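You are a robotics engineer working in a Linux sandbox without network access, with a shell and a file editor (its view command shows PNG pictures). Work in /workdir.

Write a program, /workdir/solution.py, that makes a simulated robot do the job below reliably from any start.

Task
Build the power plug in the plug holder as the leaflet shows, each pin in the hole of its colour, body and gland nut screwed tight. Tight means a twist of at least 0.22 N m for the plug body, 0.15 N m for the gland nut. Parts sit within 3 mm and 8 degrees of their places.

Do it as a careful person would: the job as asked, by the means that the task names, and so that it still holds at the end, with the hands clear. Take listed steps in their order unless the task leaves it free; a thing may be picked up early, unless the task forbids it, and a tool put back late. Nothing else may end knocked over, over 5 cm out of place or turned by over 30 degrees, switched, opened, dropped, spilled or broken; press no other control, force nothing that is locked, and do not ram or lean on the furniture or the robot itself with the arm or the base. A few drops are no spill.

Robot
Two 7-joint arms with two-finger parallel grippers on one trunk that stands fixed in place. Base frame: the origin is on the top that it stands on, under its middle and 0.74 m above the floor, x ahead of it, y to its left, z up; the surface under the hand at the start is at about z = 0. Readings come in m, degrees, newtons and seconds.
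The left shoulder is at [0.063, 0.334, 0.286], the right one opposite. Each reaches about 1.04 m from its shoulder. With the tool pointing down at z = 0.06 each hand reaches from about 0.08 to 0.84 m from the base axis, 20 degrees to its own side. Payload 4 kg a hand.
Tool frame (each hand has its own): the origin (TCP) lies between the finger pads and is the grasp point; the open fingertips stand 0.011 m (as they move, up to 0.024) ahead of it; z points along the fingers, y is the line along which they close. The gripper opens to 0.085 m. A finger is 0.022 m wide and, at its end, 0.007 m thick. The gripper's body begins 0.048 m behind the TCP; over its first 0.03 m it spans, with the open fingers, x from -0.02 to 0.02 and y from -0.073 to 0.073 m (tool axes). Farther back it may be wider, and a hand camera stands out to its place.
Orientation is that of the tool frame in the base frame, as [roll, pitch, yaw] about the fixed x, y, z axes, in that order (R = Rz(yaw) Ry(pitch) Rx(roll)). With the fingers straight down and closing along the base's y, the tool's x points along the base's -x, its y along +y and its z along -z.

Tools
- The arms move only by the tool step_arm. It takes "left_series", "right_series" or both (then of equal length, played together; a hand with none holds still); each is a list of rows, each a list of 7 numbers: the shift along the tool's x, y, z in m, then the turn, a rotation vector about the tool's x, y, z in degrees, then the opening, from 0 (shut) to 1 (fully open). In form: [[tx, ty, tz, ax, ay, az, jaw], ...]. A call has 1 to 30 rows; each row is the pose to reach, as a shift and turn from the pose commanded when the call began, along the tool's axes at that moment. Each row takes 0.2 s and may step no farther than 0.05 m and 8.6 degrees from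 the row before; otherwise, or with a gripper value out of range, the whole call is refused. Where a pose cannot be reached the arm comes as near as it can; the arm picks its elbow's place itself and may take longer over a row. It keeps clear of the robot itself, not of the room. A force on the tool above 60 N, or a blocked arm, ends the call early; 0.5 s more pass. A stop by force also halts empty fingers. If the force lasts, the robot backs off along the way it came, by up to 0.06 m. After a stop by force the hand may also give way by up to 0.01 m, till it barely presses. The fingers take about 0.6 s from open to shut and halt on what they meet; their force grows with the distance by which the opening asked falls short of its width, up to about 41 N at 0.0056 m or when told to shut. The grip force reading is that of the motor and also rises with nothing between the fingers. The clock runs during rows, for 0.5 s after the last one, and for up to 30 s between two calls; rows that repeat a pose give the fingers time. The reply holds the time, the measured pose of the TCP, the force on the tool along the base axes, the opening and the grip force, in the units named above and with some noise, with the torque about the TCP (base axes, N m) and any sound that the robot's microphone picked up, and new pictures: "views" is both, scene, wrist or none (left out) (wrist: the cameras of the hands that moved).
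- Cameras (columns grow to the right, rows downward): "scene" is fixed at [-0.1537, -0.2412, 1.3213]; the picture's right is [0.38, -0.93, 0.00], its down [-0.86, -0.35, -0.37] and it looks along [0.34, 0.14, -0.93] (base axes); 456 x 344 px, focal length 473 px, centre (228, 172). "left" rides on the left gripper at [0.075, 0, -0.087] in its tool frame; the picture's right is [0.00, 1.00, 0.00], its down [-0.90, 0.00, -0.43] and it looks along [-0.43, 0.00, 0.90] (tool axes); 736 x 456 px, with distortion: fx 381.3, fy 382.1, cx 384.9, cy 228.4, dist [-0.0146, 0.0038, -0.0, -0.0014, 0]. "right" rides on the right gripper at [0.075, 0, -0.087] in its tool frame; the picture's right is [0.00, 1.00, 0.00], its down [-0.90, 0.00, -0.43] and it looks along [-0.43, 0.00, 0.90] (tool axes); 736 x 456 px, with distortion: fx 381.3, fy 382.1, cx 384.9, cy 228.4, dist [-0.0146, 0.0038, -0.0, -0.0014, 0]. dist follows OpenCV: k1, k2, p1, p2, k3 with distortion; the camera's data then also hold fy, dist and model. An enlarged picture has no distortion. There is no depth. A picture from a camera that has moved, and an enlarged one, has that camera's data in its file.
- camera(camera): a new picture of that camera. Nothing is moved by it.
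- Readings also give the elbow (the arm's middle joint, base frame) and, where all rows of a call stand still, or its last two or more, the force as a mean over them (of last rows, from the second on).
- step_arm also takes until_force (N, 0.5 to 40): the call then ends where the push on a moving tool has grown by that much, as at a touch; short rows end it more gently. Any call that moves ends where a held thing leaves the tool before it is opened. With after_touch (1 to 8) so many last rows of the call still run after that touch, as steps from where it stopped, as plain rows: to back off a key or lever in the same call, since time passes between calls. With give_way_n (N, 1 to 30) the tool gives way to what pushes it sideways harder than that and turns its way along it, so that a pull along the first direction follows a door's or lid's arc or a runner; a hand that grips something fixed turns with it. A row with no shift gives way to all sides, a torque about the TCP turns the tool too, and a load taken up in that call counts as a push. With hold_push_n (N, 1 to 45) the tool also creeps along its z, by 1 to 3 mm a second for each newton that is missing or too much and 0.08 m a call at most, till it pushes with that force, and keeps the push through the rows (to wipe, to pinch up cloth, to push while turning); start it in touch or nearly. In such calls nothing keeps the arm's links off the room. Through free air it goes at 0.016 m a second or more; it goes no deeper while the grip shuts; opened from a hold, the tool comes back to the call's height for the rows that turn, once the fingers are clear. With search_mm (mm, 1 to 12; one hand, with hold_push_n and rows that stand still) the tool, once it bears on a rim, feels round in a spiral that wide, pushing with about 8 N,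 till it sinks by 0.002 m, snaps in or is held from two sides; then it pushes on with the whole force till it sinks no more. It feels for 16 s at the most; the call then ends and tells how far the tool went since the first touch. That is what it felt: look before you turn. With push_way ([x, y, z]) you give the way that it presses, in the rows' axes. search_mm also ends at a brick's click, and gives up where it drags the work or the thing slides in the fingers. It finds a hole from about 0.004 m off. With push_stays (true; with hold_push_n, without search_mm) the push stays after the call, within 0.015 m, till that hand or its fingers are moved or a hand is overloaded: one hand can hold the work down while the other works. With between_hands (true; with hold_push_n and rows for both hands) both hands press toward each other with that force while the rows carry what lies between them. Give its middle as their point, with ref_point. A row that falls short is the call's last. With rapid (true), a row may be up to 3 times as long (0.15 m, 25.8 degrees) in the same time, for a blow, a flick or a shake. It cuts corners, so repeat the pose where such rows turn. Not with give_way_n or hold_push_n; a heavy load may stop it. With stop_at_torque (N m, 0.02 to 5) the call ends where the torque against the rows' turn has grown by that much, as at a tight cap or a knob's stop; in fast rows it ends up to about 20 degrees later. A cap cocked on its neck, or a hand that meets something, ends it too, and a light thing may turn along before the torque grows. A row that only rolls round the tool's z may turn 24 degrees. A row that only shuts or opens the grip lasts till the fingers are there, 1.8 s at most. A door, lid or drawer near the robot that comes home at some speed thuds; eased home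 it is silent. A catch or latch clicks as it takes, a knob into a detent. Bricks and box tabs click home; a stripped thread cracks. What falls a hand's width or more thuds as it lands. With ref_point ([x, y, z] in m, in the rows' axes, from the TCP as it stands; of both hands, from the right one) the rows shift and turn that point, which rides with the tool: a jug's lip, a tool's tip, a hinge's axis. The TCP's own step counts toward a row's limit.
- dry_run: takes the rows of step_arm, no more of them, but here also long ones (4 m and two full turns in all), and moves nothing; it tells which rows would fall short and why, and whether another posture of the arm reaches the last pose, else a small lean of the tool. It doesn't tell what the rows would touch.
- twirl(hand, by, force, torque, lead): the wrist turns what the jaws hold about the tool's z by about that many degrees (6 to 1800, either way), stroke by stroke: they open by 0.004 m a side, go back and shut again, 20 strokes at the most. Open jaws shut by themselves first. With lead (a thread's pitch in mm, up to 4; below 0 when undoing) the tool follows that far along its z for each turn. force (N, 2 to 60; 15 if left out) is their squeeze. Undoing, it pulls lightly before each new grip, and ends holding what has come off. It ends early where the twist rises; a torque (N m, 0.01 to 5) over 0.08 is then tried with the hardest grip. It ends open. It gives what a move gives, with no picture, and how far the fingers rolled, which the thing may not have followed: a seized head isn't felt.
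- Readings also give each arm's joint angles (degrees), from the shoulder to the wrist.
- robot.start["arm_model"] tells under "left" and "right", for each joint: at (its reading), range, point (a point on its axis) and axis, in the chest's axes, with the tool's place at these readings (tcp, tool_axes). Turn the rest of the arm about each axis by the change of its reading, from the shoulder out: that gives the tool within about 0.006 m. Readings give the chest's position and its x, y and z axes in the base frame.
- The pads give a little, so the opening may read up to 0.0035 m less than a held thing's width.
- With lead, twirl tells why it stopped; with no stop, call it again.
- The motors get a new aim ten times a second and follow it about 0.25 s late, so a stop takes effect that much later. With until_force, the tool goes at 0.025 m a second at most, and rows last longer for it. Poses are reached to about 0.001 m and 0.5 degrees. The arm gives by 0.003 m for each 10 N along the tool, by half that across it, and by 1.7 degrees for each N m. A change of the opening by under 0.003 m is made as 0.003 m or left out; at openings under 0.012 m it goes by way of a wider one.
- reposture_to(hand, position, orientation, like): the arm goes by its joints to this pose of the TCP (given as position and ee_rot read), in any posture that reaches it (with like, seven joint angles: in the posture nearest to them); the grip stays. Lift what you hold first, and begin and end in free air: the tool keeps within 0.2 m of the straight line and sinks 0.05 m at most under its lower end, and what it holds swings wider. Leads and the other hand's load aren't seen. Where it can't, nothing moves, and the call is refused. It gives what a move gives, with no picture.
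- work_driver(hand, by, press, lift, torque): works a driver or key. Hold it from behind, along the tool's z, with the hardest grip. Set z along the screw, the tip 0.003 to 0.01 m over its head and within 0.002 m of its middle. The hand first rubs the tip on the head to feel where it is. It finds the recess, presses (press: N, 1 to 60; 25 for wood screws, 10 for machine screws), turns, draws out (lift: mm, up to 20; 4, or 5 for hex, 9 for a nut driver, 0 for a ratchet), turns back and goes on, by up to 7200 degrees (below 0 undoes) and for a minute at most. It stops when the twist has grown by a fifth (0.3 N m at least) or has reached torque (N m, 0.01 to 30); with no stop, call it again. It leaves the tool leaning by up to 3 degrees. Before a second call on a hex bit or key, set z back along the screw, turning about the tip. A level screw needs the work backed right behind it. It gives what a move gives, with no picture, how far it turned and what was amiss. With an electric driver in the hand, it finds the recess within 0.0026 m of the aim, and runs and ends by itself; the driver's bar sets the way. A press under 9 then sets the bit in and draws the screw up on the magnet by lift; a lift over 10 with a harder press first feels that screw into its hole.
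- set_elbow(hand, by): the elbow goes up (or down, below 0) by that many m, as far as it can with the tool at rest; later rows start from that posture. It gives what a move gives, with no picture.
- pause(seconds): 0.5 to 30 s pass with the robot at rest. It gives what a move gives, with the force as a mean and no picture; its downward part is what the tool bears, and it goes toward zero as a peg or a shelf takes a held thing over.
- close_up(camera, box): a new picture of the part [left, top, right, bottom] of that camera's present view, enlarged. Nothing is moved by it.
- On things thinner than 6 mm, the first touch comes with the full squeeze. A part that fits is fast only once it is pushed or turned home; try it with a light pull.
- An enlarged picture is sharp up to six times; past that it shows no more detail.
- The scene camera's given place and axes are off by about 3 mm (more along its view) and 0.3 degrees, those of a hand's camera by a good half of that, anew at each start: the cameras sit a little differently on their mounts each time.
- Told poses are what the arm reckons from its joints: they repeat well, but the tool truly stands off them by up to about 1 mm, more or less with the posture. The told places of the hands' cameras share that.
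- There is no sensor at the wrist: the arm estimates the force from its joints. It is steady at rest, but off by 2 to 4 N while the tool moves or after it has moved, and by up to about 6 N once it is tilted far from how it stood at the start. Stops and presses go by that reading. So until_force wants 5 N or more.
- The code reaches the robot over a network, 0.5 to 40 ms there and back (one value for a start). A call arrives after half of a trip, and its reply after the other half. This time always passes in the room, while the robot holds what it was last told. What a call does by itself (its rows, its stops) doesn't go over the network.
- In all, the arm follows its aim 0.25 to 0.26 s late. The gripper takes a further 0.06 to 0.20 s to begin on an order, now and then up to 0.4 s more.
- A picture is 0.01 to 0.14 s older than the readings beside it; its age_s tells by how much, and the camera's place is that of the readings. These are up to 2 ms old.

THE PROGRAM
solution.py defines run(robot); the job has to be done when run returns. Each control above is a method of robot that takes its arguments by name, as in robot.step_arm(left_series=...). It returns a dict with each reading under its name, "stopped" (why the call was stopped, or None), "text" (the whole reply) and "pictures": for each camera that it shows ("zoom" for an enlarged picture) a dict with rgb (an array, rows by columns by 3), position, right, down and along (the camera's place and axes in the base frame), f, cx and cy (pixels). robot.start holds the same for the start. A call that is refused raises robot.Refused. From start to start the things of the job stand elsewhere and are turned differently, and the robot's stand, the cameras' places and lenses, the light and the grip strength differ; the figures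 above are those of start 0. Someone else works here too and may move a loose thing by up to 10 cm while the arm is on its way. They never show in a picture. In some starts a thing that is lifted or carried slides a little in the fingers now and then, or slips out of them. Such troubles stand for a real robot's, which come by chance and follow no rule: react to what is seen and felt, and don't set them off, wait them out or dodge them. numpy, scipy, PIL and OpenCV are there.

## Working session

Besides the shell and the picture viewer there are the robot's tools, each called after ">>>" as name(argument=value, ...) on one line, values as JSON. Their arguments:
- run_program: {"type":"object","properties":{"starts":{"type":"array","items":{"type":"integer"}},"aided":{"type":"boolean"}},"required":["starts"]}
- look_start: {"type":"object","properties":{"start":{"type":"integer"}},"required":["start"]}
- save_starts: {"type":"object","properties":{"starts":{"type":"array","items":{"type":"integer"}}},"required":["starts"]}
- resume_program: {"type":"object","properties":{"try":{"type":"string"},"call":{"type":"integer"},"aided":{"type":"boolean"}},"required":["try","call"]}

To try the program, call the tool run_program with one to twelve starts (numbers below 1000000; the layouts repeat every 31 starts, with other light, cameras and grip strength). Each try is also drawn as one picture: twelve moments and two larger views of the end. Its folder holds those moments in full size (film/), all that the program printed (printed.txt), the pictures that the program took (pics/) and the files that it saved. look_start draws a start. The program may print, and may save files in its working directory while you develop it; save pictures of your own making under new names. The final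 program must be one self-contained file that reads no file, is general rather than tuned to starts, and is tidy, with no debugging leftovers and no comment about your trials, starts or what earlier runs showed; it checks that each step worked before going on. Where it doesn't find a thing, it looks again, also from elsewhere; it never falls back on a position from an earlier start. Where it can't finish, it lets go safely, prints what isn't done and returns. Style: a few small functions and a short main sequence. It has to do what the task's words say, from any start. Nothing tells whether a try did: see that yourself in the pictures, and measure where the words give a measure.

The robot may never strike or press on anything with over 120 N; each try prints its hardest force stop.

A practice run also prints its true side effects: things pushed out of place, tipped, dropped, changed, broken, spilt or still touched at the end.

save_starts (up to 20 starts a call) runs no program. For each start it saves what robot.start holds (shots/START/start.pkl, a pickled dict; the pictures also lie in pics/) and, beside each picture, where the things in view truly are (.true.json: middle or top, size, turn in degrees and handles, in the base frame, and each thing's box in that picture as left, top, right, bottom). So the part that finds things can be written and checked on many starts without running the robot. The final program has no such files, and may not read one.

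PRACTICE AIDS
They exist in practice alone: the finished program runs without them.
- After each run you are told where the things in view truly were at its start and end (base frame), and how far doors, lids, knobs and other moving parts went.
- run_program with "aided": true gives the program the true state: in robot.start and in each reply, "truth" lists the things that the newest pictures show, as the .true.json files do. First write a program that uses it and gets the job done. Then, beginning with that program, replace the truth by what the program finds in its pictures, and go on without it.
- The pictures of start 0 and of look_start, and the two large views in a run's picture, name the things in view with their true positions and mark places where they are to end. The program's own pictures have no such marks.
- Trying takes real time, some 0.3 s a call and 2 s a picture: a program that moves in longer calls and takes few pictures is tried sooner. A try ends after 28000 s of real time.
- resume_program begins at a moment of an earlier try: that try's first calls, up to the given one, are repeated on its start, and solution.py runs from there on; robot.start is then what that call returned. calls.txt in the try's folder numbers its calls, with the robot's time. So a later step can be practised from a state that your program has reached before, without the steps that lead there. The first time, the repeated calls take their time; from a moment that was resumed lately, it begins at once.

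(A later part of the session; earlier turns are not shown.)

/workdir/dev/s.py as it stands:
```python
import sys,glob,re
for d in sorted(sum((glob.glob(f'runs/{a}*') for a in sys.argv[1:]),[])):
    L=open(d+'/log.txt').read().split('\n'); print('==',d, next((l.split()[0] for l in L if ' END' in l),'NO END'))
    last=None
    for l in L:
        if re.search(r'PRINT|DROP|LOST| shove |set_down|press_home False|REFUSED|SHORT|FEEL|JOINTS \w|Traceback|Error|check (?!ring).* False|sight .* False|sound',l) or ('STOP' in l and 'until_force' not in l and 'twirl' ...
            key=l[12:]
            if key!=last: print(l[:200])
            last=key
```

>>> run_program(starts=[80,81,82,83,84,85,86,87,88,89,90,91], aided=true)

```text
start 80: the program ran to its end; ended at 876 s after 462 calls; force stops 0; side effects: none; picture: runs/055_start80/film.png
truly, at the start (base frame, m): plug shell middle [0.183, 0.32, 0.032], turned -85.0 degrees; contact carrier middle [0.263, 0.017, 0.015], turned -165.0 degrees; pin retainer middle [0.375, 0.322, 0.006], turned 62.0 degrees; sealing ring middle [0.29, 0.524, 0.004], turned -68.0 degrees; cable grommet middle [0.472, 0.091, 0.013], turned 100.0 degrees; plug body middle [0.387, 0.201, 0.03], turned 91.0 degrees; gland nut middle [0.074, 0.08, 0.017], turned -108.0 degrees; leaflet middle [0.605, 0.06, 0.133], turned -88.0 degrees; parts carton middle [0.605, -0.34, 0.075], turned -92.0 degrees; parts carton middle [0.605, 0.46, 0.075], turned -87.0 degrees
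truly, at the end (base frame, m): plug shell middle [0.238, 0.125, 0.042], turned -90.0 degrees; pin retainer middle [0.24, 0.126, 0.092], turned -16.0 degrees; sealing ring middle [0.24, 0.125, 0.061], turned -152.0 degrees; cable grommet middle [0.24, 0.125, 0.149], turned 138.0 degrees; plug body middle [0.24, 0.125, 0.104], turned 4.0 degrees; gland nut middle [0.24, 0.125, 0.15], turned 17.0 degrees
Trying again: the carrier slipped out of the fingers.

start 81: the program ran to its end; ended at 2136 s after 1064 calls; force stops 0; side effects: none; picture: runs/055_start81/film.png
truly, at the start (base frame, m): plug shell middle [0.214, 0.144, 0.032], turned -167.0 degrees; contact carrier middle [0.335, 0.064, 0.015], turned 130.0 degrees; green contact pin middle [0.23, -0.348, 0.049], turned -90.0 degrees; brown contact pin middle [0.23, -0.234, 0.048], turned -90.0 degrees; black contact pin middle [0.23, -0.386, 0.048], turned -90.0 degrees; grey contact pin middle [0.23, -0.272, 0.048], turned -90.0 degrees; blue contact pin middle [0.23, -0.31, 0.048], turned -90.0 degrees; pin retainer middle [0.277, 0.25, 0.006], turned -165.0 degrees; sealing ring middle [0.129, -0.059, 0.004], turned 172.0 degrees; clamping cage middle [0.304, -0.397, 0.012], turned 122.0 degrees; cable grommet middle [0.289, -0.136, 0.013], turned -70.0 degrees; plug body middle [0.087, 0.088, 0.03], turned 179.0 degrees; gland nut middle [0.149, -0.165, 0.017], turned -15.0 degrees; leaflet middle [0.527, -0.057, 0.133], turned -100.0 degrees; parts carton middle [0.605, -0.44, 0.075], turned -92.0 degrees; parts carton middle [0.605, 0.36, 0.075], turned -87.0 degrees
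truly, at the end (base frame, m): plug shell middle [0.238, 0.025, 0.042], turned -90.0 degrees; contact carrier middle [0.239, 0.025, 0.069], turned -90.0 degrees; green contact pin middle [0.422, 0.015, 0.006], turned -37.0 degrees; brown contact pin middle [0.23, -0.234, 0.048], turned -90.0 degrees; black contact pin middle [0.23, -0.386, 0.048], turned -90.0 degrees; grey contact pin middle [0.23, -0.272, 0.048], turned -90.0 degrees; blue contact pin middle [0.23, -0.31, 0.048], turned -90.0 degrees; pin retainer middle [0.277, 0.25, 0.006], turned -165.0 degrees; sealing ring middle [0.129, -0.059, 0.004], turned 172.0 degrees; clamping cage middle [0.304, -0.397, 0.012], turned 122.0 degrees; cable grommet middle [0.289, -0.136, 0.013], turned -70.0 degrees; plug body middle [0.087, 0.088, 0.03], turned 179.0 degrees; gland nut middle [0.149, -0.165, 0.017], turned -15.0 degrees
Trying again: the green pin slipped out of the fingers.
Trying again: the green pin can't be found.
Trying again: the green pin doesn't show on the plug.
Trying again: the green pin can't be found.
Trying again: the green pin doesn't show on the plug.
Trying again: the green pin can't be found.
Trying again: the green pin doesn't show on the plug.
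Trying again: neither hand has room there.
Trying again: the green pin can't be found.
Trying again: the green pin doesn't show on the plug.
Trying again: the green pin can't be found.
Trying again: the green pin doesn't show on the plug.
Trying again: the green pin can't be found.
Trying again: the green pin doesn't show on the plug.
Not done: green pin, brown pin, black pin, grey pin, blue pin, retainer, ring, body, cage, grommet, nut, because the green pin can't be found.

start 82: the program ran to its end; ended at 945 s after 494 calls; force stops 0; side effects: none; picture: runs/055_start82/film.png
truly, at the start (base frame, m): plug shell middle [0.119, 0.084, 0.032], turned -4.0 degrees; contact carrier middle [0.358, 0.13, 0.015], turned 54.0 degrees; green contact pin middle [0.23, -0.248, 0.049], turned -90.0 degrees; pin retainer middle [0.391, 0.36, 0.006], turned -56.0 degrees; sealing ring middle [0.335, -0.096, 0.004], turned -72.0 degrees; clamping cage middle [0.273, -0.249, 0.012], turned -109.0 degrees; cable grommet middle [0.145, 0.01, 0.013], turned 106.0 degrees; plug body middle [0.196, 0.279, 0.03], turned 68.0 degrees; gland nut middle [0.282, 0.018, 0.017], turned -61.0 degrees; parts carton middle [0.605, -0.34, 0.075], turned -92.0 degrees; leaflet middle [0.537, 0.069, 0.133], turned -99.0 degrees
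truly, at the end (base frame, m): plug shell middle [0.238, 0.125, 0.042], turned -90.0 degrees; contact carrier middle [0.238, 0.125, 0.069], turned -91.0 degrees; green contact pin middle [0.225, 0.126, 0.062], turned -91.0 degrees; brown contact pin middle [0.235, 0.111, 0.063], turned -105.0 degrees; black contact pin middle [0.252, 0.116, 0.063], turned -89.0 degrees; grey contact pin middle [0.252, 0.134, 0.063], turned -59.0 degrees; blue contact pin middle [0.235, 0.14, 0.063], turned -60.0 degrees; pin retainer middle [0.239, 0.125, 0.092], turned -91.0 degrees; sealing ring middle [0.24, 0.125, 0.061], turned -67.0 degrees; cable grommet middle [0.24, 0.125, 0.149], turned 115.0 degrees; plug body middle [0.24, 0.125, 0.104], turned -69.0 degrees; gland nut middle [0.24, 0.125, 0.15], turned 128.0 degrees
Trying again: the carrier slipped out of the fingers.
Trying again: the body slipped out of the fingers.

start 83: the program ran to its end; ended at 1102 s after 552 calls; force stops 0; side effects: none; picture: runs/055_start83/film.png
truly, at the start (base frame, m): plug shell middle [0.242, 0.075, 0.032], turned 2.0 degrees; contact carrier middle [0.242, 0.341, 0.015], turned 83.0 degrees; pin retainer middle [0.17, 0.471, 0.006], turned -115.0 degrees; sealing ring middle [0.348, 0.523, 0.004], turned -136.0 degrees; cable grommet middle [0.346, -0.212, 0.013], turned -8.0 degrees; plug body middle [0.057, 0.479, 0.03], turned -101.0 degrees; gland nut middle [0.258, -0.272, 0.017], turned 17.0 degrees; leaflet middle [0.509, 0.176, 0.133], turned -99.0 degrees; parts carton middle [0.605, -0.24, 0.075], turned -92.0 degrees
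truly, at the end (base frame, m): plug shell middle [0.238, 0.225, 0.042], turned -91.0 degrees; contact carrier middle [0.239, 0.224, 0.069], turned -91.0 degrees; pin retainer middle [0.24, 0.224, 0.092], turned -91.0 degrees; sealing ring middle [0.239, 0.225, 0.061], turned 145.0 degrees; cable grommet middle [0.24, 0.225, 0.149], turned 34.0 degrees; plug body middle [0.24, 0.225, 0.104], turned -126.0 degrees; gland nut middle [0.24, 0.225, 0.15], turned -98.0 degrees
Trying again: the shell slipped out of the fingers.
Trying again: the brown pin slipped out of the fingers.
Trying again: the brown pin doesn't show on the plug.

start 84: the program ran to its end; ended at 800 s after 420 calls; force stops 0; side effects: none; picture: runs/055_start84/film.png
truly, at the start (base frame, m): plug shell middle [0.371, 0.238, 0.032], turned 114.0 degrees; contact carrier middle [0.181, 0.306, 0.015], turned 173.0 degrees; green contact pin middle [0.23, -0.248, 0.049], turned -90.0 degrees; brown contact pin middle [0.23, -0.134, 0.048], turned -90.0 degrees; black contact pin middle [0.23, -0.286, 0.048], turned -90.0 degrees; grey contact pin middle [0.23, -0.172, 0.048], turned -90.0 degrees; blue contact pin middle [0.23, -0.21, 0.048], turned -90.0 degrees; pin retainer middle [0.196, 0.426, 0.006], turned 84.0 degrees; sealing ring middle [0.211, -0.024, 0.004], turned -76.0 degrees; clamping cage middle [0.163, 0.213, 0.012], turned -139.0 degrees; cable grommet middle [0.19, -0.127, 0.013], turned 20.0 degrees; plug body middle [0.378, 0.387, 0.03], turned -143.0 degrees; gland nut middle [0.362, 0.019, 0.017], turned 73.0 degrees; leaflet middle [0.556, 0.073, 0.133], turned -92.0 degrees; parts carton middle [0.605, 0.46, 0.075], turned -87.0 degrees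; parts carton middle [0.605, -0.34, 0.075], turned -92.0 degrees
truly, at the end (base frame, m): plug shell middle [0.238, 0.125, 0.042], turned -91.0 degrees; contact carrier middle [0.239, 0.125, 0.069], turned -92.0 degrees; pin retainer middle [0.24, 0.125, 0.092], turned 125.0 degrees; clamping cage middle [0.24, 0.125, 0.141], turned -158.0 degrees; cable grommet middle [0.24, 0.125, 0.149], turned 69.0 degrees; plug body middle [0.24, 0.125, 0.104], turned -73.0 degrees; gland nut middle [0.24, 0.125, 0.15], turned -139.0 degrees

start 85: the program ran to its end; ended at 829 s after 443 calls; force stops 0; side effects: none; picture: runs/055_start85/film.png
truly, at the start (base frame, m): plug shell middle [0.163, 0.042, 0.032], turned 123.0 degrees; contact carrier middle [0.412, 0.211, 0.015], turned 33.0 degrees; green contact pin middle [0.28, -0.298, 0.049], turned -90.0 degrees; pin retainer middle [0.452, 0.433, 0.006], turned -115.0 degrees; sealing ring middle [0.374, 0.103, 0.004], turned -133.0 degrees; clamping cage middle [0.08, -0.092, 0.012], turned 31.0 degrees; cable grommet middle [0.408, -0.09, 0.013], turned 34.0 degrees; plug body middle [0.329, 0.323, 0.03], turned 101.0 degrees; gland nut middle [0.118, -0.155, 0.017], turned -112.0 degrees; leaflet middle [0.607, 0.004, 0.133], turned -89.0 degrees; parts carton middle [0.655, -0.39, 0.075], turned -92.0 degrees; strip guide middle [0.27, -0.885, 0.014], turned -90.0 degrees
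truly, at the end (base frame, m): plug shell middle [0.289, 0.074, 0.042], turned -90.0 degrees; contact carrier middle [0.289, 0.074, 0.069], turned -90.0 degrees; green contact pin middle [0.275, 0.074, 0.062], turned -75.0 degrees; brown contact pin middle [0.286, 0.059, 0.063], turned -31.0 degrees; black contact pin middle [0.303, 0.065, 0.063], turned -3.0 degrees; grey contact pin middle [0.303, 0.083, 0.063], turned -91.0 degrees; blue contact pin middle [0.286, 0.088, 0.063], turned -77.0 degrees; pin retainer middle [0.291, 0.074, 0.092], turned -161.0 degrees; sealing ring middle [0.29, 0.074, 0.061], turned -158.0 degrees; cable grommet middle [0.29, 0.074, 0.149], turned 48.0 degrees; plug body middle [0.29, 0.075, 0.104], turned 36.0 degrees; gland nut middle [0.29, 0.075, 0.15], turned 92.0 degrees

start 86: the program ran to its end; ended at 891 s after 445 calls; force stops 0; side effects: none; picture: runs/055_start86/film.png
truly, at the start (base frame, m): plug shell middle [0.074, 0.599, 0.032], turned -14.0 degrees; contact carrier middle [0.318, 0.133, 0.015], turned -52.0 degrees; pin retainer middle [0.342, 0.41, 0.006], turned -173.0 degrees; clamping cage middle [0.186, 0.114, 0.012], turned 151.0 degrees; cable grommet middle [0.244, -0.02, 0.013], turned -6.0 degrees; plug body middle [0.335, 0.578, 0.03], turned -42.0 degrees; gland nut middle [0.017, -0.089, 0.017], turned 83.0 degrees; parts carton middle [0.555, 0.61, 0.075], turned -87.0 degrees; leaflet middle [0.518, 0.213, 0.133], turned -94.0 degrees; parts carton middle [0.555, -0.19, 0.075], turned -92.0 degrees
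truly, at the end (base frame, m): plug shell middle [0.188, 0.275, 0.042], turned -91.0 degrees; contact carrier middle [0.188, 0.275, 0.069], turned -91.0 degrees; pin retainer middle [0.189, 0.275, 0.092], turned -163.0 degrees; sealing ring middle [0.189, 0.276, 0.061], turned -54.0 degrees; clamping cage middle [0.189, 0.275, 0.141], turned 80.0 degrees; cable grommet middle [0.189, 0.275, 0.149], turned 9.0 degrees; plug body middle [0.19, 0.275, 0.104], turned 18.0 degrees; gland nut middle [0.19, 0.275, 0.15], turned -42.0 degrees

start 87: the program ran to its end; ended at 1268 s after 656 calls; force stops 0; side effects: none; picture: runs/055_start87/film.png
truly, at the start (base frame, m): plug shell middle [0.141, 0.053, 0.032], turned -92.0 degrees; contact carrier middle [0.129, 0.19, 0.015], turned -9.0 degrees; green contact pin middle [0.23, -0.248, 0.049], turned -90.0 degrees; black contact pin middle [0.23, -0.286, 0.048], turned -90.0 degrees; blue contact pin middle [0.23, -0.21, 0.048], turned -90.0 degrees; pin retainer middle [0.265, 0.422, 0.006], turned -109.0 degrees; sealing ring middle [0.26, 0.33, 0.004], turned 98.0 degrees; clamping cage middle [0.454, -0.206, 0.012], turned -56.0 degrees; cable grommet middle [0.398, 0.069, 0.013], turned -162.0 degrees; plug body middle [0.438, 0.408, 0.03], turned 87.0 degrees; gland nut middle [0.415, -0.006, 0.017], turned 91.0 degrees; parts carton middle [0.605, -0.34, 0.075], turned -92.0 degrees; leaflet middle [0.57, 0.07, 0.133], turned -87.0 degrees
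truly, at the end (base frame, m): plug shell middle [0.238, 0.125, 0.042], turned -91.0 degrees; contact carrier middle [0.239, 0.126, 0.069], turned -92.0 degrees; green contact pin middle [0.225, 0.126, 0.062], turned -93.0 degrees; brown contact pin middle [0.235, 0.111, 0.063], turned -109.0 degrees; black contact pin middle [0.252, 0.116, 0.063], turned -91.0 degrees; grey contact pin middle [0.253, 0.134, 0.063], turned -60.0 degrees; blue contact pin middle [0.236, 0.14, 0.063], turned -75.0 degrees; pin retainer middle [0.24, 0.125, 0.092], turned 124.0 degrees; sealing ring middle [0.239, 0.125, 0.061], turned 112.0 degrees; clamping cage middle [0.454, -0.206, 0.012], turned -56.0 degrees; cable grommet middle [0.398, 0.069, 0.013], turned -162.0 degrees; plug body middle [0.506, 0.322, 0.03], turned 8.0 degrees; gland nut middle [0.415, -0.006, 0.017], turned 91.0 degrees
Trying again: neither hand has room there.
Trying again: neither hand has room there.
Trying again: the fingers missed the body.
Trying again: neither hand has room there.
Trying again: neither hand has room there.
Trying again: neither hand has room there.
Trying again: neither hand has room there.
Not done: body, cage, grommet, nut, because neither hand has room there.

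start 88: the program ran to its end; ended at 2603 s after 1244 calls; force stops 0; side effects: none; picture: runs/055_start88/film.png
truly, at the start (base frame, m): plug shell middle [0.252, 0.115, 0.032], turned 82.0 degrees; contact carrier middle [0.355, 0.554, 0.015], turned -25.0 degrees; pin retainer middle [0.231, 0.437, 0.006], turned 131.0 degrees; sealing ring middle [0.229, 0.345, 0.004], turned 148.0 degrees; clamping cage middle [0.145, -0.187, 0.012], turned -157.0 degrees; cable grommet middle [0.361, -0.141, 0.013], turned -81.0 degrees; plug body middle [0.405, 0.288, 0.03], turned 146.0 degrees; gland nut middle [0.3, 0.028, 0.017], turned 21.0 degrees; parts carton middle [0.605, -0.24, 0.075], turned -92.0 degrees; leaflet middle [0.59, 0.144, 0.133], turned -93.0 degrees
truly, at the end (base frame, m): plug shell middle [-0.073, 0.039, 0.028], turned 63.0 degrees; contact carrier middle [0.355, 0.554, 0.015], turned -25.0 degrees; green contact pin middle [0.23, -0.148, 0.049], turned -90.0 degrees; brown contact pin middle [0.23, -0.034, 0.048], turned -90.0 degrees; grey contact pin middle [0.23, -0.072, 0.048], turned -90.0 degrees; blue contact pin middle [0.23, -0.11, 0.048], turned -90.0 degrees; pin retainer middle [0.231, 0.437, 0.006], turned 131.0 degrees; sealing ring middle [0.229, 0.345, 0.004], turned 148.0 degrees; clamping cage middle [0.145, -0.187, 0.012], turned -157.0 degrees; cable grommet middle [0.361, -0.141, 0.013], turned -81.0 degrees; plug body middle [0.405, 0.288, 0.03], turned 146.0 degrees; gland nut middle [0.3, 0.028, 0.017], turned 21.0 degrees
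Trying again: the shell slipped out of the fingers.
No look at [0.28, -0.26]: no clear route for the left arm.
Trying again: the shell can't be found.
Trying again: the shell doesn't show on the plug.
No look at [0.28, -0.26]: no clear route for the left arm.
Trying again: neither hand has room there.
Trying again: the shell can't be found.
Trying again: the shell doesn't show on the plug.
Trying again: neither hand has room there.
Trying again: the shell can't be found.
Trying again: the shell doesn't show on the plug.
Trying again: neither hand has room there.
Trying again: the shell can't be found.
Trying again: the shell doesn't show on the plug.
Trying again: neither hand has room there.
Trying again: the shell can't be found.
Trying again: the shell doesn't show on the plug.
Trying again: neither hand has room there.
Trying again: the shell can't be found.
Trying again: the shell doesn't show on the plug.
Trying again: neither hand has room there.
Not done: shell, carrier, green pin, brown pin, black pin, grey pin, blue pin, retainer, ring, body, cage, grommet, nut, because the shell can't be found.

start 89: the program ran to its end; ended at 993 s after 477 calls; force stops 0; side effects: none; picture: runs/055_start89/film.png
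truly, at the start (base frame, m): plug shell middle [0.063, 0.546, 0.032], turned 140.0 degrees; contact carrier middle [0.33, 0.359, 0.015], turned 103.0 degrees; pin retainer middle [0.043, 0.448, 0.006], turned -110.0 degrees; sealing ring middle [0.165, 0.39, 0.004], turned -55.0 degrees; clamping cage middle [0.375, 0.222, 0.012], turned 108.0 degrees; cable grommet middle [0.302, 0.146, 0.013], turned -77.0 degrees; plug body middle [0.282, 0.259, 0.03], turned 57.0 degrees; gland nut middle [0.23, 0.154, 0.017], turned 104.0 degrees; leaflet middle [0.524, 0.187, 0.133], turned -85.0 degrees; parts carton middle [0.555, 0.61, 0.075], turned -87.0 degrees; parts carton middle [0.555, -0.19, 0.075], turned -92.0 degrees
truly, at the end (base frame, m): plug shell middle [0.188, 0.275, 0.042], turned -90.0 degrees; green contact pin middle [0.175, 0.275, 0.062], turned 164.0 degrees; brown contact pin middle [0.185, 0.26, 0.063], turned 164.0 degrees; black contact pin middle [0.202, 0.265, 0.063], turned -135.0 degrees; grey contact pin middle [0.202, 0.283, 0.063], turned 165.0 degrees; blue contact pin middle [0.185, 0.289, 0.063], turned -122.0 degrees; pin retainer middle [0.19, 0.274, 0.092], turned 125.0 degrees; sealing ring middle [0.19, 0.274, 0.061], turned -55.0 degrees; clamping cage middle [0.19, 0.275, 0.141], turned -134.0 degrees; cable grommet middle [0.19, 0.275, 0.149], turned -79.0 degrees; plug body middle [0.19, 0.275, 0.104], turned 16.0 degrees; gland nut middle [0.19, 0.275, 0.15], turned -38.0 degrees

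start 90: the program ran to its end; ended at 889 s after 447 calls; force stops 0; side effects: none; picture: runs/055_start90/film.png
truly, at the start (base frame, m): plug shell middle [0.277, 0.132, 0.032], turned -82.0 degrees; contact carrier middle [0.05, -0.098, 0.015], turned -12.0 degrees; pin retainer middle [0.292, 0.253, 0.006], turned 93.0 degrees; sealing ring middle [0.323, -0.003, 0.004], turned 134.0 degrees; clamping cage middle [0.233, -0.228, 0.012], turned -167.0 degrees; cable grommet middle [0.262, -0.133, 0.013], turned 104.0 degrees; plug body middle [-0.038, 0.13, 0.03], turned 161.0 degrees; gland nut middle [0.31, -0.376, 0.017], turned -100.0 degrees; leaflet middle [0.508, -0.094, 0.133], turned -96.0 degrees; parts carton middle [0.555, -0.49, 0.075], turned -92.0 degrees
truly, at the end (base frame, m): plug shell middle [0.188, -0.025, 0.042], turned -91.0 degrees; pin retainer middle [0.19, -0.025, 0.092], turned 123.0 degrees; sealing ring middle [0.19, -0.025, 0.061], turned 103.0 degrees; cable grommet middle [0.189, -0.025, 0.149], turned 109.0 degrees; plug body middle [0.19, -0.025, 0.104], turned 17.0 degrees; gland nut middle [0.19, -0.025, 0.15], turned 157.0 degrees

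start 91: the program ran to its end; ended at 1066 s after 511 calls; force stops 0; side effects: none; picture: runs/055_start91/film.png
truly, at the start (base frame, m): plug shell middle [0.262, 0.104, 0.032], turned -71.0 degrees; contact carrier middle [0.029, 0.428, 0.015], turned 154.0 degrees; pin retainer middle [0.248, 0.212, 0.006], turned 148.0 degrees; sealing ring middle [0.192, 0.39, 0.004], turned 159.0 degrees; clamping cage middle [0.221, -0.283, 0.012], turned 4.0 degrees; cable grommet middle [0.025, -0.105, 0.013], turned -125.0 degrees; plug body middle [0.238, 0.55, 0.03], turned 169.0 degrees; gland nut middle [0.228, -0.105, 0.017], turned -128.0 degrees; leaflet middle [0.505, 0.153, 0.133], turned -83.0 degrees; parts carton middle [0.505, -0.24, 0.075], turned -92.0 degrees
truly, at the end (base frame, m): plug shell middle [0.139, 0.225, 0.042], turned -90.0 degrees; contact carrier middle [0.139, 0.225, 0.069], turned -91.0 degrees; pin retainer middle [0.14, 0.226, 0.092], turned -163.0 degrees; sealing ring middle [0.141, 0.225, 0.061], turned 88.0 degrees; cable grommet middle [0.141, 0.225, 0.149], turned -77.0 degrees; plug body middle [0.141, 0.225, 0.104], turned 3.0 degrees; gland nut middle [0.141, 0.225, 0.15], turned 20.0 degrees
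Trying again: the black pin slipped out of the fingers.
```

```bash
cd /workdir; python3 dev/s.py 055 | sed -E 's/\[(0\.[0-9]+, ){6,}[0-9., ]*\]?/[..]/; s/\["(left|right) joints allow.*//' | grep -v "held thing left\|it sank and\|JOINTS" | cut -c1-170
```

```text
== runs/055_start80 876.0
 144.4 #78  PRINT Trying again: the carrier slipped out of the fingers.
== runs/055_start81 2135.7
 170.7 #101 PRINT Trying again: the green pin slipped out of the fingers.
 240.1 #132 sight green pin False o33 [..]
 348.7 #191 PRINT Trying again: the green pin can't be found.
 354.6 #195 PRINT Trying again: the green pin doesn't show on the plug.
 593.1 #305 sight green pin False o70 [..]
 703.7 #362 PRINT Trying again: the green pin can't be found.
 709.7 #366 PRINT Trying again: the green pin doesn't show on the plug.
 774.4 #392 REFUSED right from [129.3, 25.7, -133.0, 49.9, -73.6, 108.2, 41.6] [0.1723, -0.3852, 0.8928] to [48.0, -27.0, -43.0, 49.0, 72.0, 108.0, -31.0] [0.156, -0.303,
 922.1 #460 PRINT Trying again: the green pin can't be found.
 928.3 #464 PRINT Trying again: the green pin doesn't show on the plug.
1160.1 #579 STATE shove green pin
1160.1 #579 shove TROUBLE neither hand has room there 
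1160.1 #579 PRINT Trying again: neither hand has room there.
1278.0 #640 PRINT Trying again: the green pin can't be found.
1283.7 #644 PRINT Trying again: the green pin doesn't show on the plug.
1523.0 #760 PRINT Trying again: the green pin can't be found.
1529.0 #764 PRINT Trying again: the green pin doesn't show on the plug.
1697.8 #844 sight green pin False o181 [..]
1813.0 #905 PRINT Trying again: the green pin can't be found.
1818.8 #909 PRINT Trying again: the green pin doesn't show on the plug.
2015.1 #1002 sight green pin False o215 [..]
2126.1 #1060 PRINT Not done: green pin, brown pin, black pin, grey pin, blue pin, retainer, ring, body, cage, grommet, nut, because the green pin can't be found.
== runs/055_start82 944.8
 149.0 #79  PRINT Trying again: the carrier slipped out of the fingers.
 510.3 #320 PRINT Trying again: the body slipped out of the fingers.
== runs/055_start83 1101.5
 109.6 #53  PRINT Trying again: the shell slipped out of the fingers.
 210.8 #88  set_down  [0.4s]
 254.8 #106 set_down  [0.6s]
 372.2 #188 PRINT Trying again: the brown pin slipped out of the fingers.
 376.3 #193 PRINT Trying again: the brown pin doesn't show on the plug.
 676.8 #382 set_down  [0.5s]
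== runs/055_start84 799.9
== runs/055_start85 829.2
== runs/055_start86 891.1
== runs/055_start87 1268.3
 430.1 #278 STATE shove body
 447.6 #284 shove body to [468. 333.  28.] right lean -45 yaw -150 cost 2.65 at [467.98 332.8   27.9 ] [1.0s]
 583.6 #343 sight body False o92 [..]
 632.9 #367 STATE shove body
 632.9 #367 shove TROUBLE neither hand has room there 
 632.9 #367 PRINT Trying again: neither hand has room there.
 695.1 #396 STATE shove body
 695.1 #396 shove TROUBLE neither hand has room there 
 695.1 #396 PRINT Trying again: neither hand has room there.
 821.4 #450 sight body False o117 [..]
 968.2 #519 PRINT Trying again: the fingers missed the body.
1017.8 #541 STATE shove body
1017.8 #541 shove TROUBLE neither hand has room there 
1017.8 #541 PRINT Trying again: neither hand has room there.
1077.6 #569 STATE shove body
1077.6 #569 shove TROUBLE neither hand has room there 
1077.6 #569 PRINT Trying again: neither hand has room there.
1139.4 #598 STATE shove body
1139.4 #598 shove TROUBLE neither hand has room there 
1139.4 #598 PRINT Trying again: neither hand has room there.
1199.6 #626 STATE shove body
1199.6 #626 shove TROUBLE neither hand has room there 
1199.6 #626 PRINT Trying again: neither hand has room there.
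1260.0 #654 STATE shove body
1260.0 #654 shove TROUBLE neither hand has room there 
1260.0 #654 PRINT Not done: body, cage, grommet, nut, because neither hand has room there.
== runs/055_start88 2603.4
 104.0 #48  PRINT Trying again: the shell slipped out of the fingers.
 221.6 #103 PRINT No look at [0.28, -0.26]: no clear route for the left arm.
 327.5 #150 PRINT Trying again: the shell can't be found.
 334.9 #154 PRINT Trying again: the shell doesn't show on the plug.
 458.9 #209 PRINT No look at [0.28, -0.26]: no clear route for the left arm.
 560.4 #255 STATE shove shell
 560.4 #255 shove TROUBLE neither hand has room there 
 560.4 #255 PRINT Trying again: neither hand has room there.
 698.5 #325 PRINT Trying again: the shell can't be found.
 706.3 #329 PRINT Trying again: the shell doesn't show on the plug.
 954.5 #444 STATE shove shell
 954.5 #444 shove TROUBLE neither hand has room there 
 954.5 #444 PRINT Trying again: neither hand has room there.
1097.1 #516 PRINT Trying again: the shell can't be found.
1104.1 #520 PRINT Trying again: the shell doesn't show on the plug.
1321.8 #625 STATE shove shell
1321.8 #625 shove TROUBLE neither hand has room there 
1321.8 #625 PRINT Trying again: neither hand has room there.
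1464.6 #696 PRINT Trying again: the shell can't be found.
1471.7 #700 PRINT Trying again: the shell doesn't show on the plug.
1683.6 #802 STATE shove shell
1683.6 #802 shove TROUBLE neither hand has room there 
1683.6 #802 PRINT Trying again: neither hand has room there.
1730.4 #817 REFUSED left from [109.0, -23.4, -25.9, 89.8, 19.7, 95.4, 60.2] [-0.0422, 0.132, 0.5242] to [94.0, -40.0, -31.0, 79.0, 55.0, 108.0, 61.0] [0.138, 0.263, 0.723
1844.3 #873 PRINT Trying again: the shell can't be found.
1851.5 #877 PRINT Trying again: the shell doesn't show on the plug.
1958.0 #926 REFUSED right from [36.9, -8.3, -41.1, 32.3, 46.3, 96.4, -76.6] [0.2747, -0.1101, 0.8791] to [48.0, -27.0, -43.0, 49.0, 72.0, 108.0, -31.0] [0.156, -0.303, 0.
2083.6 #989 STATE shove shell
2083.6 #989 shove TROUBLE neither hand has room there 
2083.6 #989 PRINT Trying again: neither hand has room there.
2230.2 #1059 PRINT Trying again: the shell can't be found.
2237.3 #1063 PRINT Trying again: the shell doesn't show on the plug.
2450.8 #1166 STATE shove shell
2450.8 #1166 shove TROUBLE neither hand has room there 
2450.8 #1166 PRINT Trying again: neither hand has room there.
2592.8 #1239 PRINT Not done: shell, carrier, green pin, brown pin, black pin, grey pin, blue pin, retainer, ring, body, cage, grommet, nut, because the shell can't be fou
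== runs/055_start89 992.6
 360.0 #207 REFUSED left from [-82.0, 4.5, -10.0, 77.7, 89.1, 107.8, 39.5] [-0.1481, 0.6588, 0.7263] to [-116.0, 13.0, -33.0, 110.0, 102.0, 108.0, 72.0] [-0.23, 0.657, 0.
 511.5 #291 sight body False o79 [0.24] [-4.5 16.9 14.3  5.2  0.9  0. ] [283.7 258.4  29.5] yaw 56.2 tilt 90 true [275. 277.  29.] yaw 22 tilt 109 [0.1s]
== runs/055_start90 888.6
 411.6 #258 press_home False  ring [188. -25.  71.] yaw 18 tilt 18 [1.2s]
== runs/055_start91 1065.5
 170.2 #85  set_down  [0.6s]
 287.7 #167 PRINT Trying again: the black pin slipped out of the fingers.
 776.0 #397    FEEL [-1.4  0.3 -9.5] 
```

```bash
cd /workdir; f() { awk -v a=$2 -v b=$3 '$1>a && $1<b' runs/$1/log.txt | sed -E 's/\[(0\.[0-9]+, ){8,}[0-9., ]*\]/[..]/' | cut -c1-220 | grep -v "STATE"; }; f 055_start81 160 242 | grep -v "travel.*JOINTS  "; echo; f 055_start88 90 125; echo; f 055_start87 420 640 | grep -v travel; ls runs/055_start81/pics | grep -E "^1[0-3][0-9]_(left|right).png" | tr '\n' ' '; ls runs/055_start88/pics | grep -E "^[5-9][0-9]_(left|right).png|^0[5-9][0-9]_(left|right).png" | tr '\n' ' '
```

```text
 160.8 #96  sight green pin True o26 [0.73] [-0.3 -0.3 -0.2 -0.  -0.  -0. ] [ 231.1 -347.5   47.9] yaw 0.0 tilt 0 true [ 230. -348.   49.] yaw -180 tilt 0 [0.1s]
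 170.7 #101    step_arm STOP stopped in row 20 (left hand): the held thing left the tool [-0.2 -1.1 -3.1] z 0.1889 []
 170.7 #101    travel left glide  4.8s [ 34.  30. -18.  93.   1.  70. 142.] off [-12. -18.   9.  -9.]
 170.7 #101 PRINT Trying again: the green pin slipped out of the fingers.
 179.2 #104    travel left glide  8.5s [ 73.   2.  -2.  94.  25.  77. -79.] off [ 1.  1. -0.  0.]
 185.4 #107    travel left glide  5.2s [ 29.  23.  -9.  68. -18. 102. 121.] off [-5. -8.  3. -2.]
 191.7 #110    travel left glide  5.3s [ 93.  44.  31.  34.   3.  98. -70.] off [  9.  30. -22.   8.]
 199.1 #114    travel left glide  6.4s [ 59.  28. -20.  62. -15.  97. 102.] off [-13. -25.  11.  -8.]
 206.4 #118    travel left glide  6.3s [ 28. -32.  -6. 117.  11.  74. -35.] off [ 6.  2.  2. -4.]
 214.0 #122    travel left glide  6.6s [ 85. -10.  32. 104. -15.  99. 126.] off [45. 38.  3. -8.]
 215.0 #124 search 6 green pin [514. 258.   7.] tilt 90; true [422.  15.   6.] yaw -127 tilt 87  [[-2.0, -1.0, 0.8], [0.6, -0.6, -1.1]] [3.5s]
 215.0 #124 plan green pin None [0.1s]
 215.0 #124 plan green pin None [0.1s]
 240.1 #132 sight green pin False o33 [..] [  0.   -3.4 -13.   -2.6  -1.9   0. ] [514.1 257.5   6.7] yaw 91.9 tilt 90 true [422.  15.   6.] yaw -127 tilt 87 [1.0s]

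  92.6 #43  sight shell True o10 [0.6] [ 0.1 -0.3  0.1  0.   0.1 -0. ] [250.1 114.4  31.2] yaw -8.5 tilt 0 true [252. 115.  32.] yaw -8 tilt 0 [0.1s]
 104.0 #48     step_arm STOP stopped in row 21 (right hand): the held thing left the tool [-1.1  0.9 -0.7] z 0.1124 []
 104.0 #48     travel right glide  5.1s [  94.   53.   39.   68.  -32.   70. -105.] off [ 20.  42. -35.  32.]
 104.0 #48  PRINT Trying again: the shell slipped out of the fingers.
 110.0 #51     travel right JOINTS  6.0s [ 92.  41.   2.  36.  25. 102. -86.] off [ 1.  2. -1.  0.]
 115.6 #54     travel right glide  4.6s [ 45.  40. -43.  48.   4.  88.  63.] off [-12. -33.  22. -11.]
 121.0 #57     travel right glide  4.4s [ 12. -33. -11. 117.   3.  73. -23.] off [-10.  -3.  -5.   8.]

 423.5 #272    step_arm STOP stopped in row 19 (right hand): until_force [ 2.  -1.2  2.5] z 0.0843 []
 424.8 #274 press_home True  ring [239. 125.  61.] yaw 22 tilt 0 [1.1s]
 424.8 #274 plan body None [0.0s]
 424.8 #274 plan body None [0.1s]
 430.1 #278 sight body True o79 [0.64] [-0.2  0.5  0.4  0.6 -0.1  0. ] [436.6 407.   29.7] yaw 97.0 tilt 90 true [438. 408.  30.] yaw -3 tilt 90 [0.1s]
 447.6 #284 shove body to [468. 333.  28.] right lean -45 yaw -150 cost 2.65 at [467.98 332.8   27.9 ] [1.0s]
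 562.9 #337 search 11 body [ 501. -104.   29.] tilt 90; true [506. 322.  30.] yaw -82 tilt 90  [[-0.9, -0.3, 2.4], [2.7, -0.8, -3.5]] [22.6s]
 562.9 #337 plan body left lean -30 yaw -263 cost 1.69 at [ 494.68 -112.67   41.7 ] [0.8s]
 576.5 #340 sight body True o91 [..] [-1.2  1.2  0.7 -8.9 -4.9  0. ] [ 501.6 -104.8   30.7] yaw -96.5 tilt 85 true [506. 322.  30.] yaw -82 tilt 90 [1.6s]
 576.5 #340 plan body left lean 29 yaw 87 cost 0.98 at [495.62 -96.33  41.97] [1.0s]
 583.6 #343 sight body False o92 [..] [ 0.6 13.9 -5.4  1.8 13.5 -0. ] [ 501.6 -104.8   30.7] yaw -135.5 tilt 85 true [506. 322.  30.] yaw -82 tilt 90 [1.6s]
 616.3 #360 search 5 body [504. 321.  29.] tilt 90; true [506. 322.  30.] yaw -82 tilt 90  [[-0.9, -0.3, 2.4], [2.7, -0.8, -3.5]] [4.4s]
 616.3 #360 plan body None [0.1s]
 632.9 #367 sight body True o98 [..] [-0.4 -1.4  1.5  7.3  0.  -0. ] [505.  322.5  29.9] yaw 97.7 tilt 90 true [506. 322.  30.] yaw -82 tilt 90 [1.9s]
 632.9 #367 shove TROUBLE neither hand has room there 
 632.9 #367 PRINT Trying again: neither hand has room there.
129_left.png 132_left.png 136_left.png 067_right.png 071_right.png 074_right.png 079_right.png 084_right.png 089_right.png 099_left.png 
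```

```bash
cd /workdir && wc -l src/* && ls dev | head -100 && ls runs | tail -30
```

```text
  109 src/1_geometry.py
  146 src/2_shapes.py
  168 src/3_vision.py
  185 src/4_room.py
   92 src/5_finding.py
  257 src/6_hand.py
  613 src/7_job.py
 1570 total
a.png
b.png
ba.py
build.sh
cal.py
core.py
data.py
drop.py
e1.py
e2.py
e3.py
e4.py
e5.py
ed.py
exp.py
f0.txt
f1.txt
feas.py
full.py
g1.py
g2.py
g3.py
g4.py
g5.py
g6.py
geo.py
he_left.npy
he_right.npy
hook.py
kin.py
leaf.png
lib0.py
m.py
meas.py
mont.py
off.py
s.py
s_main.py
scene_m0.png
scene_m1.png
scene_m2.png
shapes0.py
src_v1
src_v2
src_v3
t1.py
t10.py
t11.py
t12.py
t13.py
t14.py
t15.py
t16.py
t17.py
t18.py
t2.py
t3.py
t4.py
t5.py
t6.py
t7.py
t8.py
t9.py
tab.py
vis.py
x_data.py
x_lib.py
x_main.py
x_res.py
xb.sh
052_start37
052_start53
052_start57
052_start60
052_start61
053_start68
053_start69
053_start70
053_start71
053_start72
053_start73
053_start74
053_start75
053_start76
053_start77
053_start78
053_start79
054_start76
055_start80
055_start81
055_start82
055_start83
055_start84
055_start85
055_start86
055_start87
055_start88
055_start89
055_start90
055_start91
```

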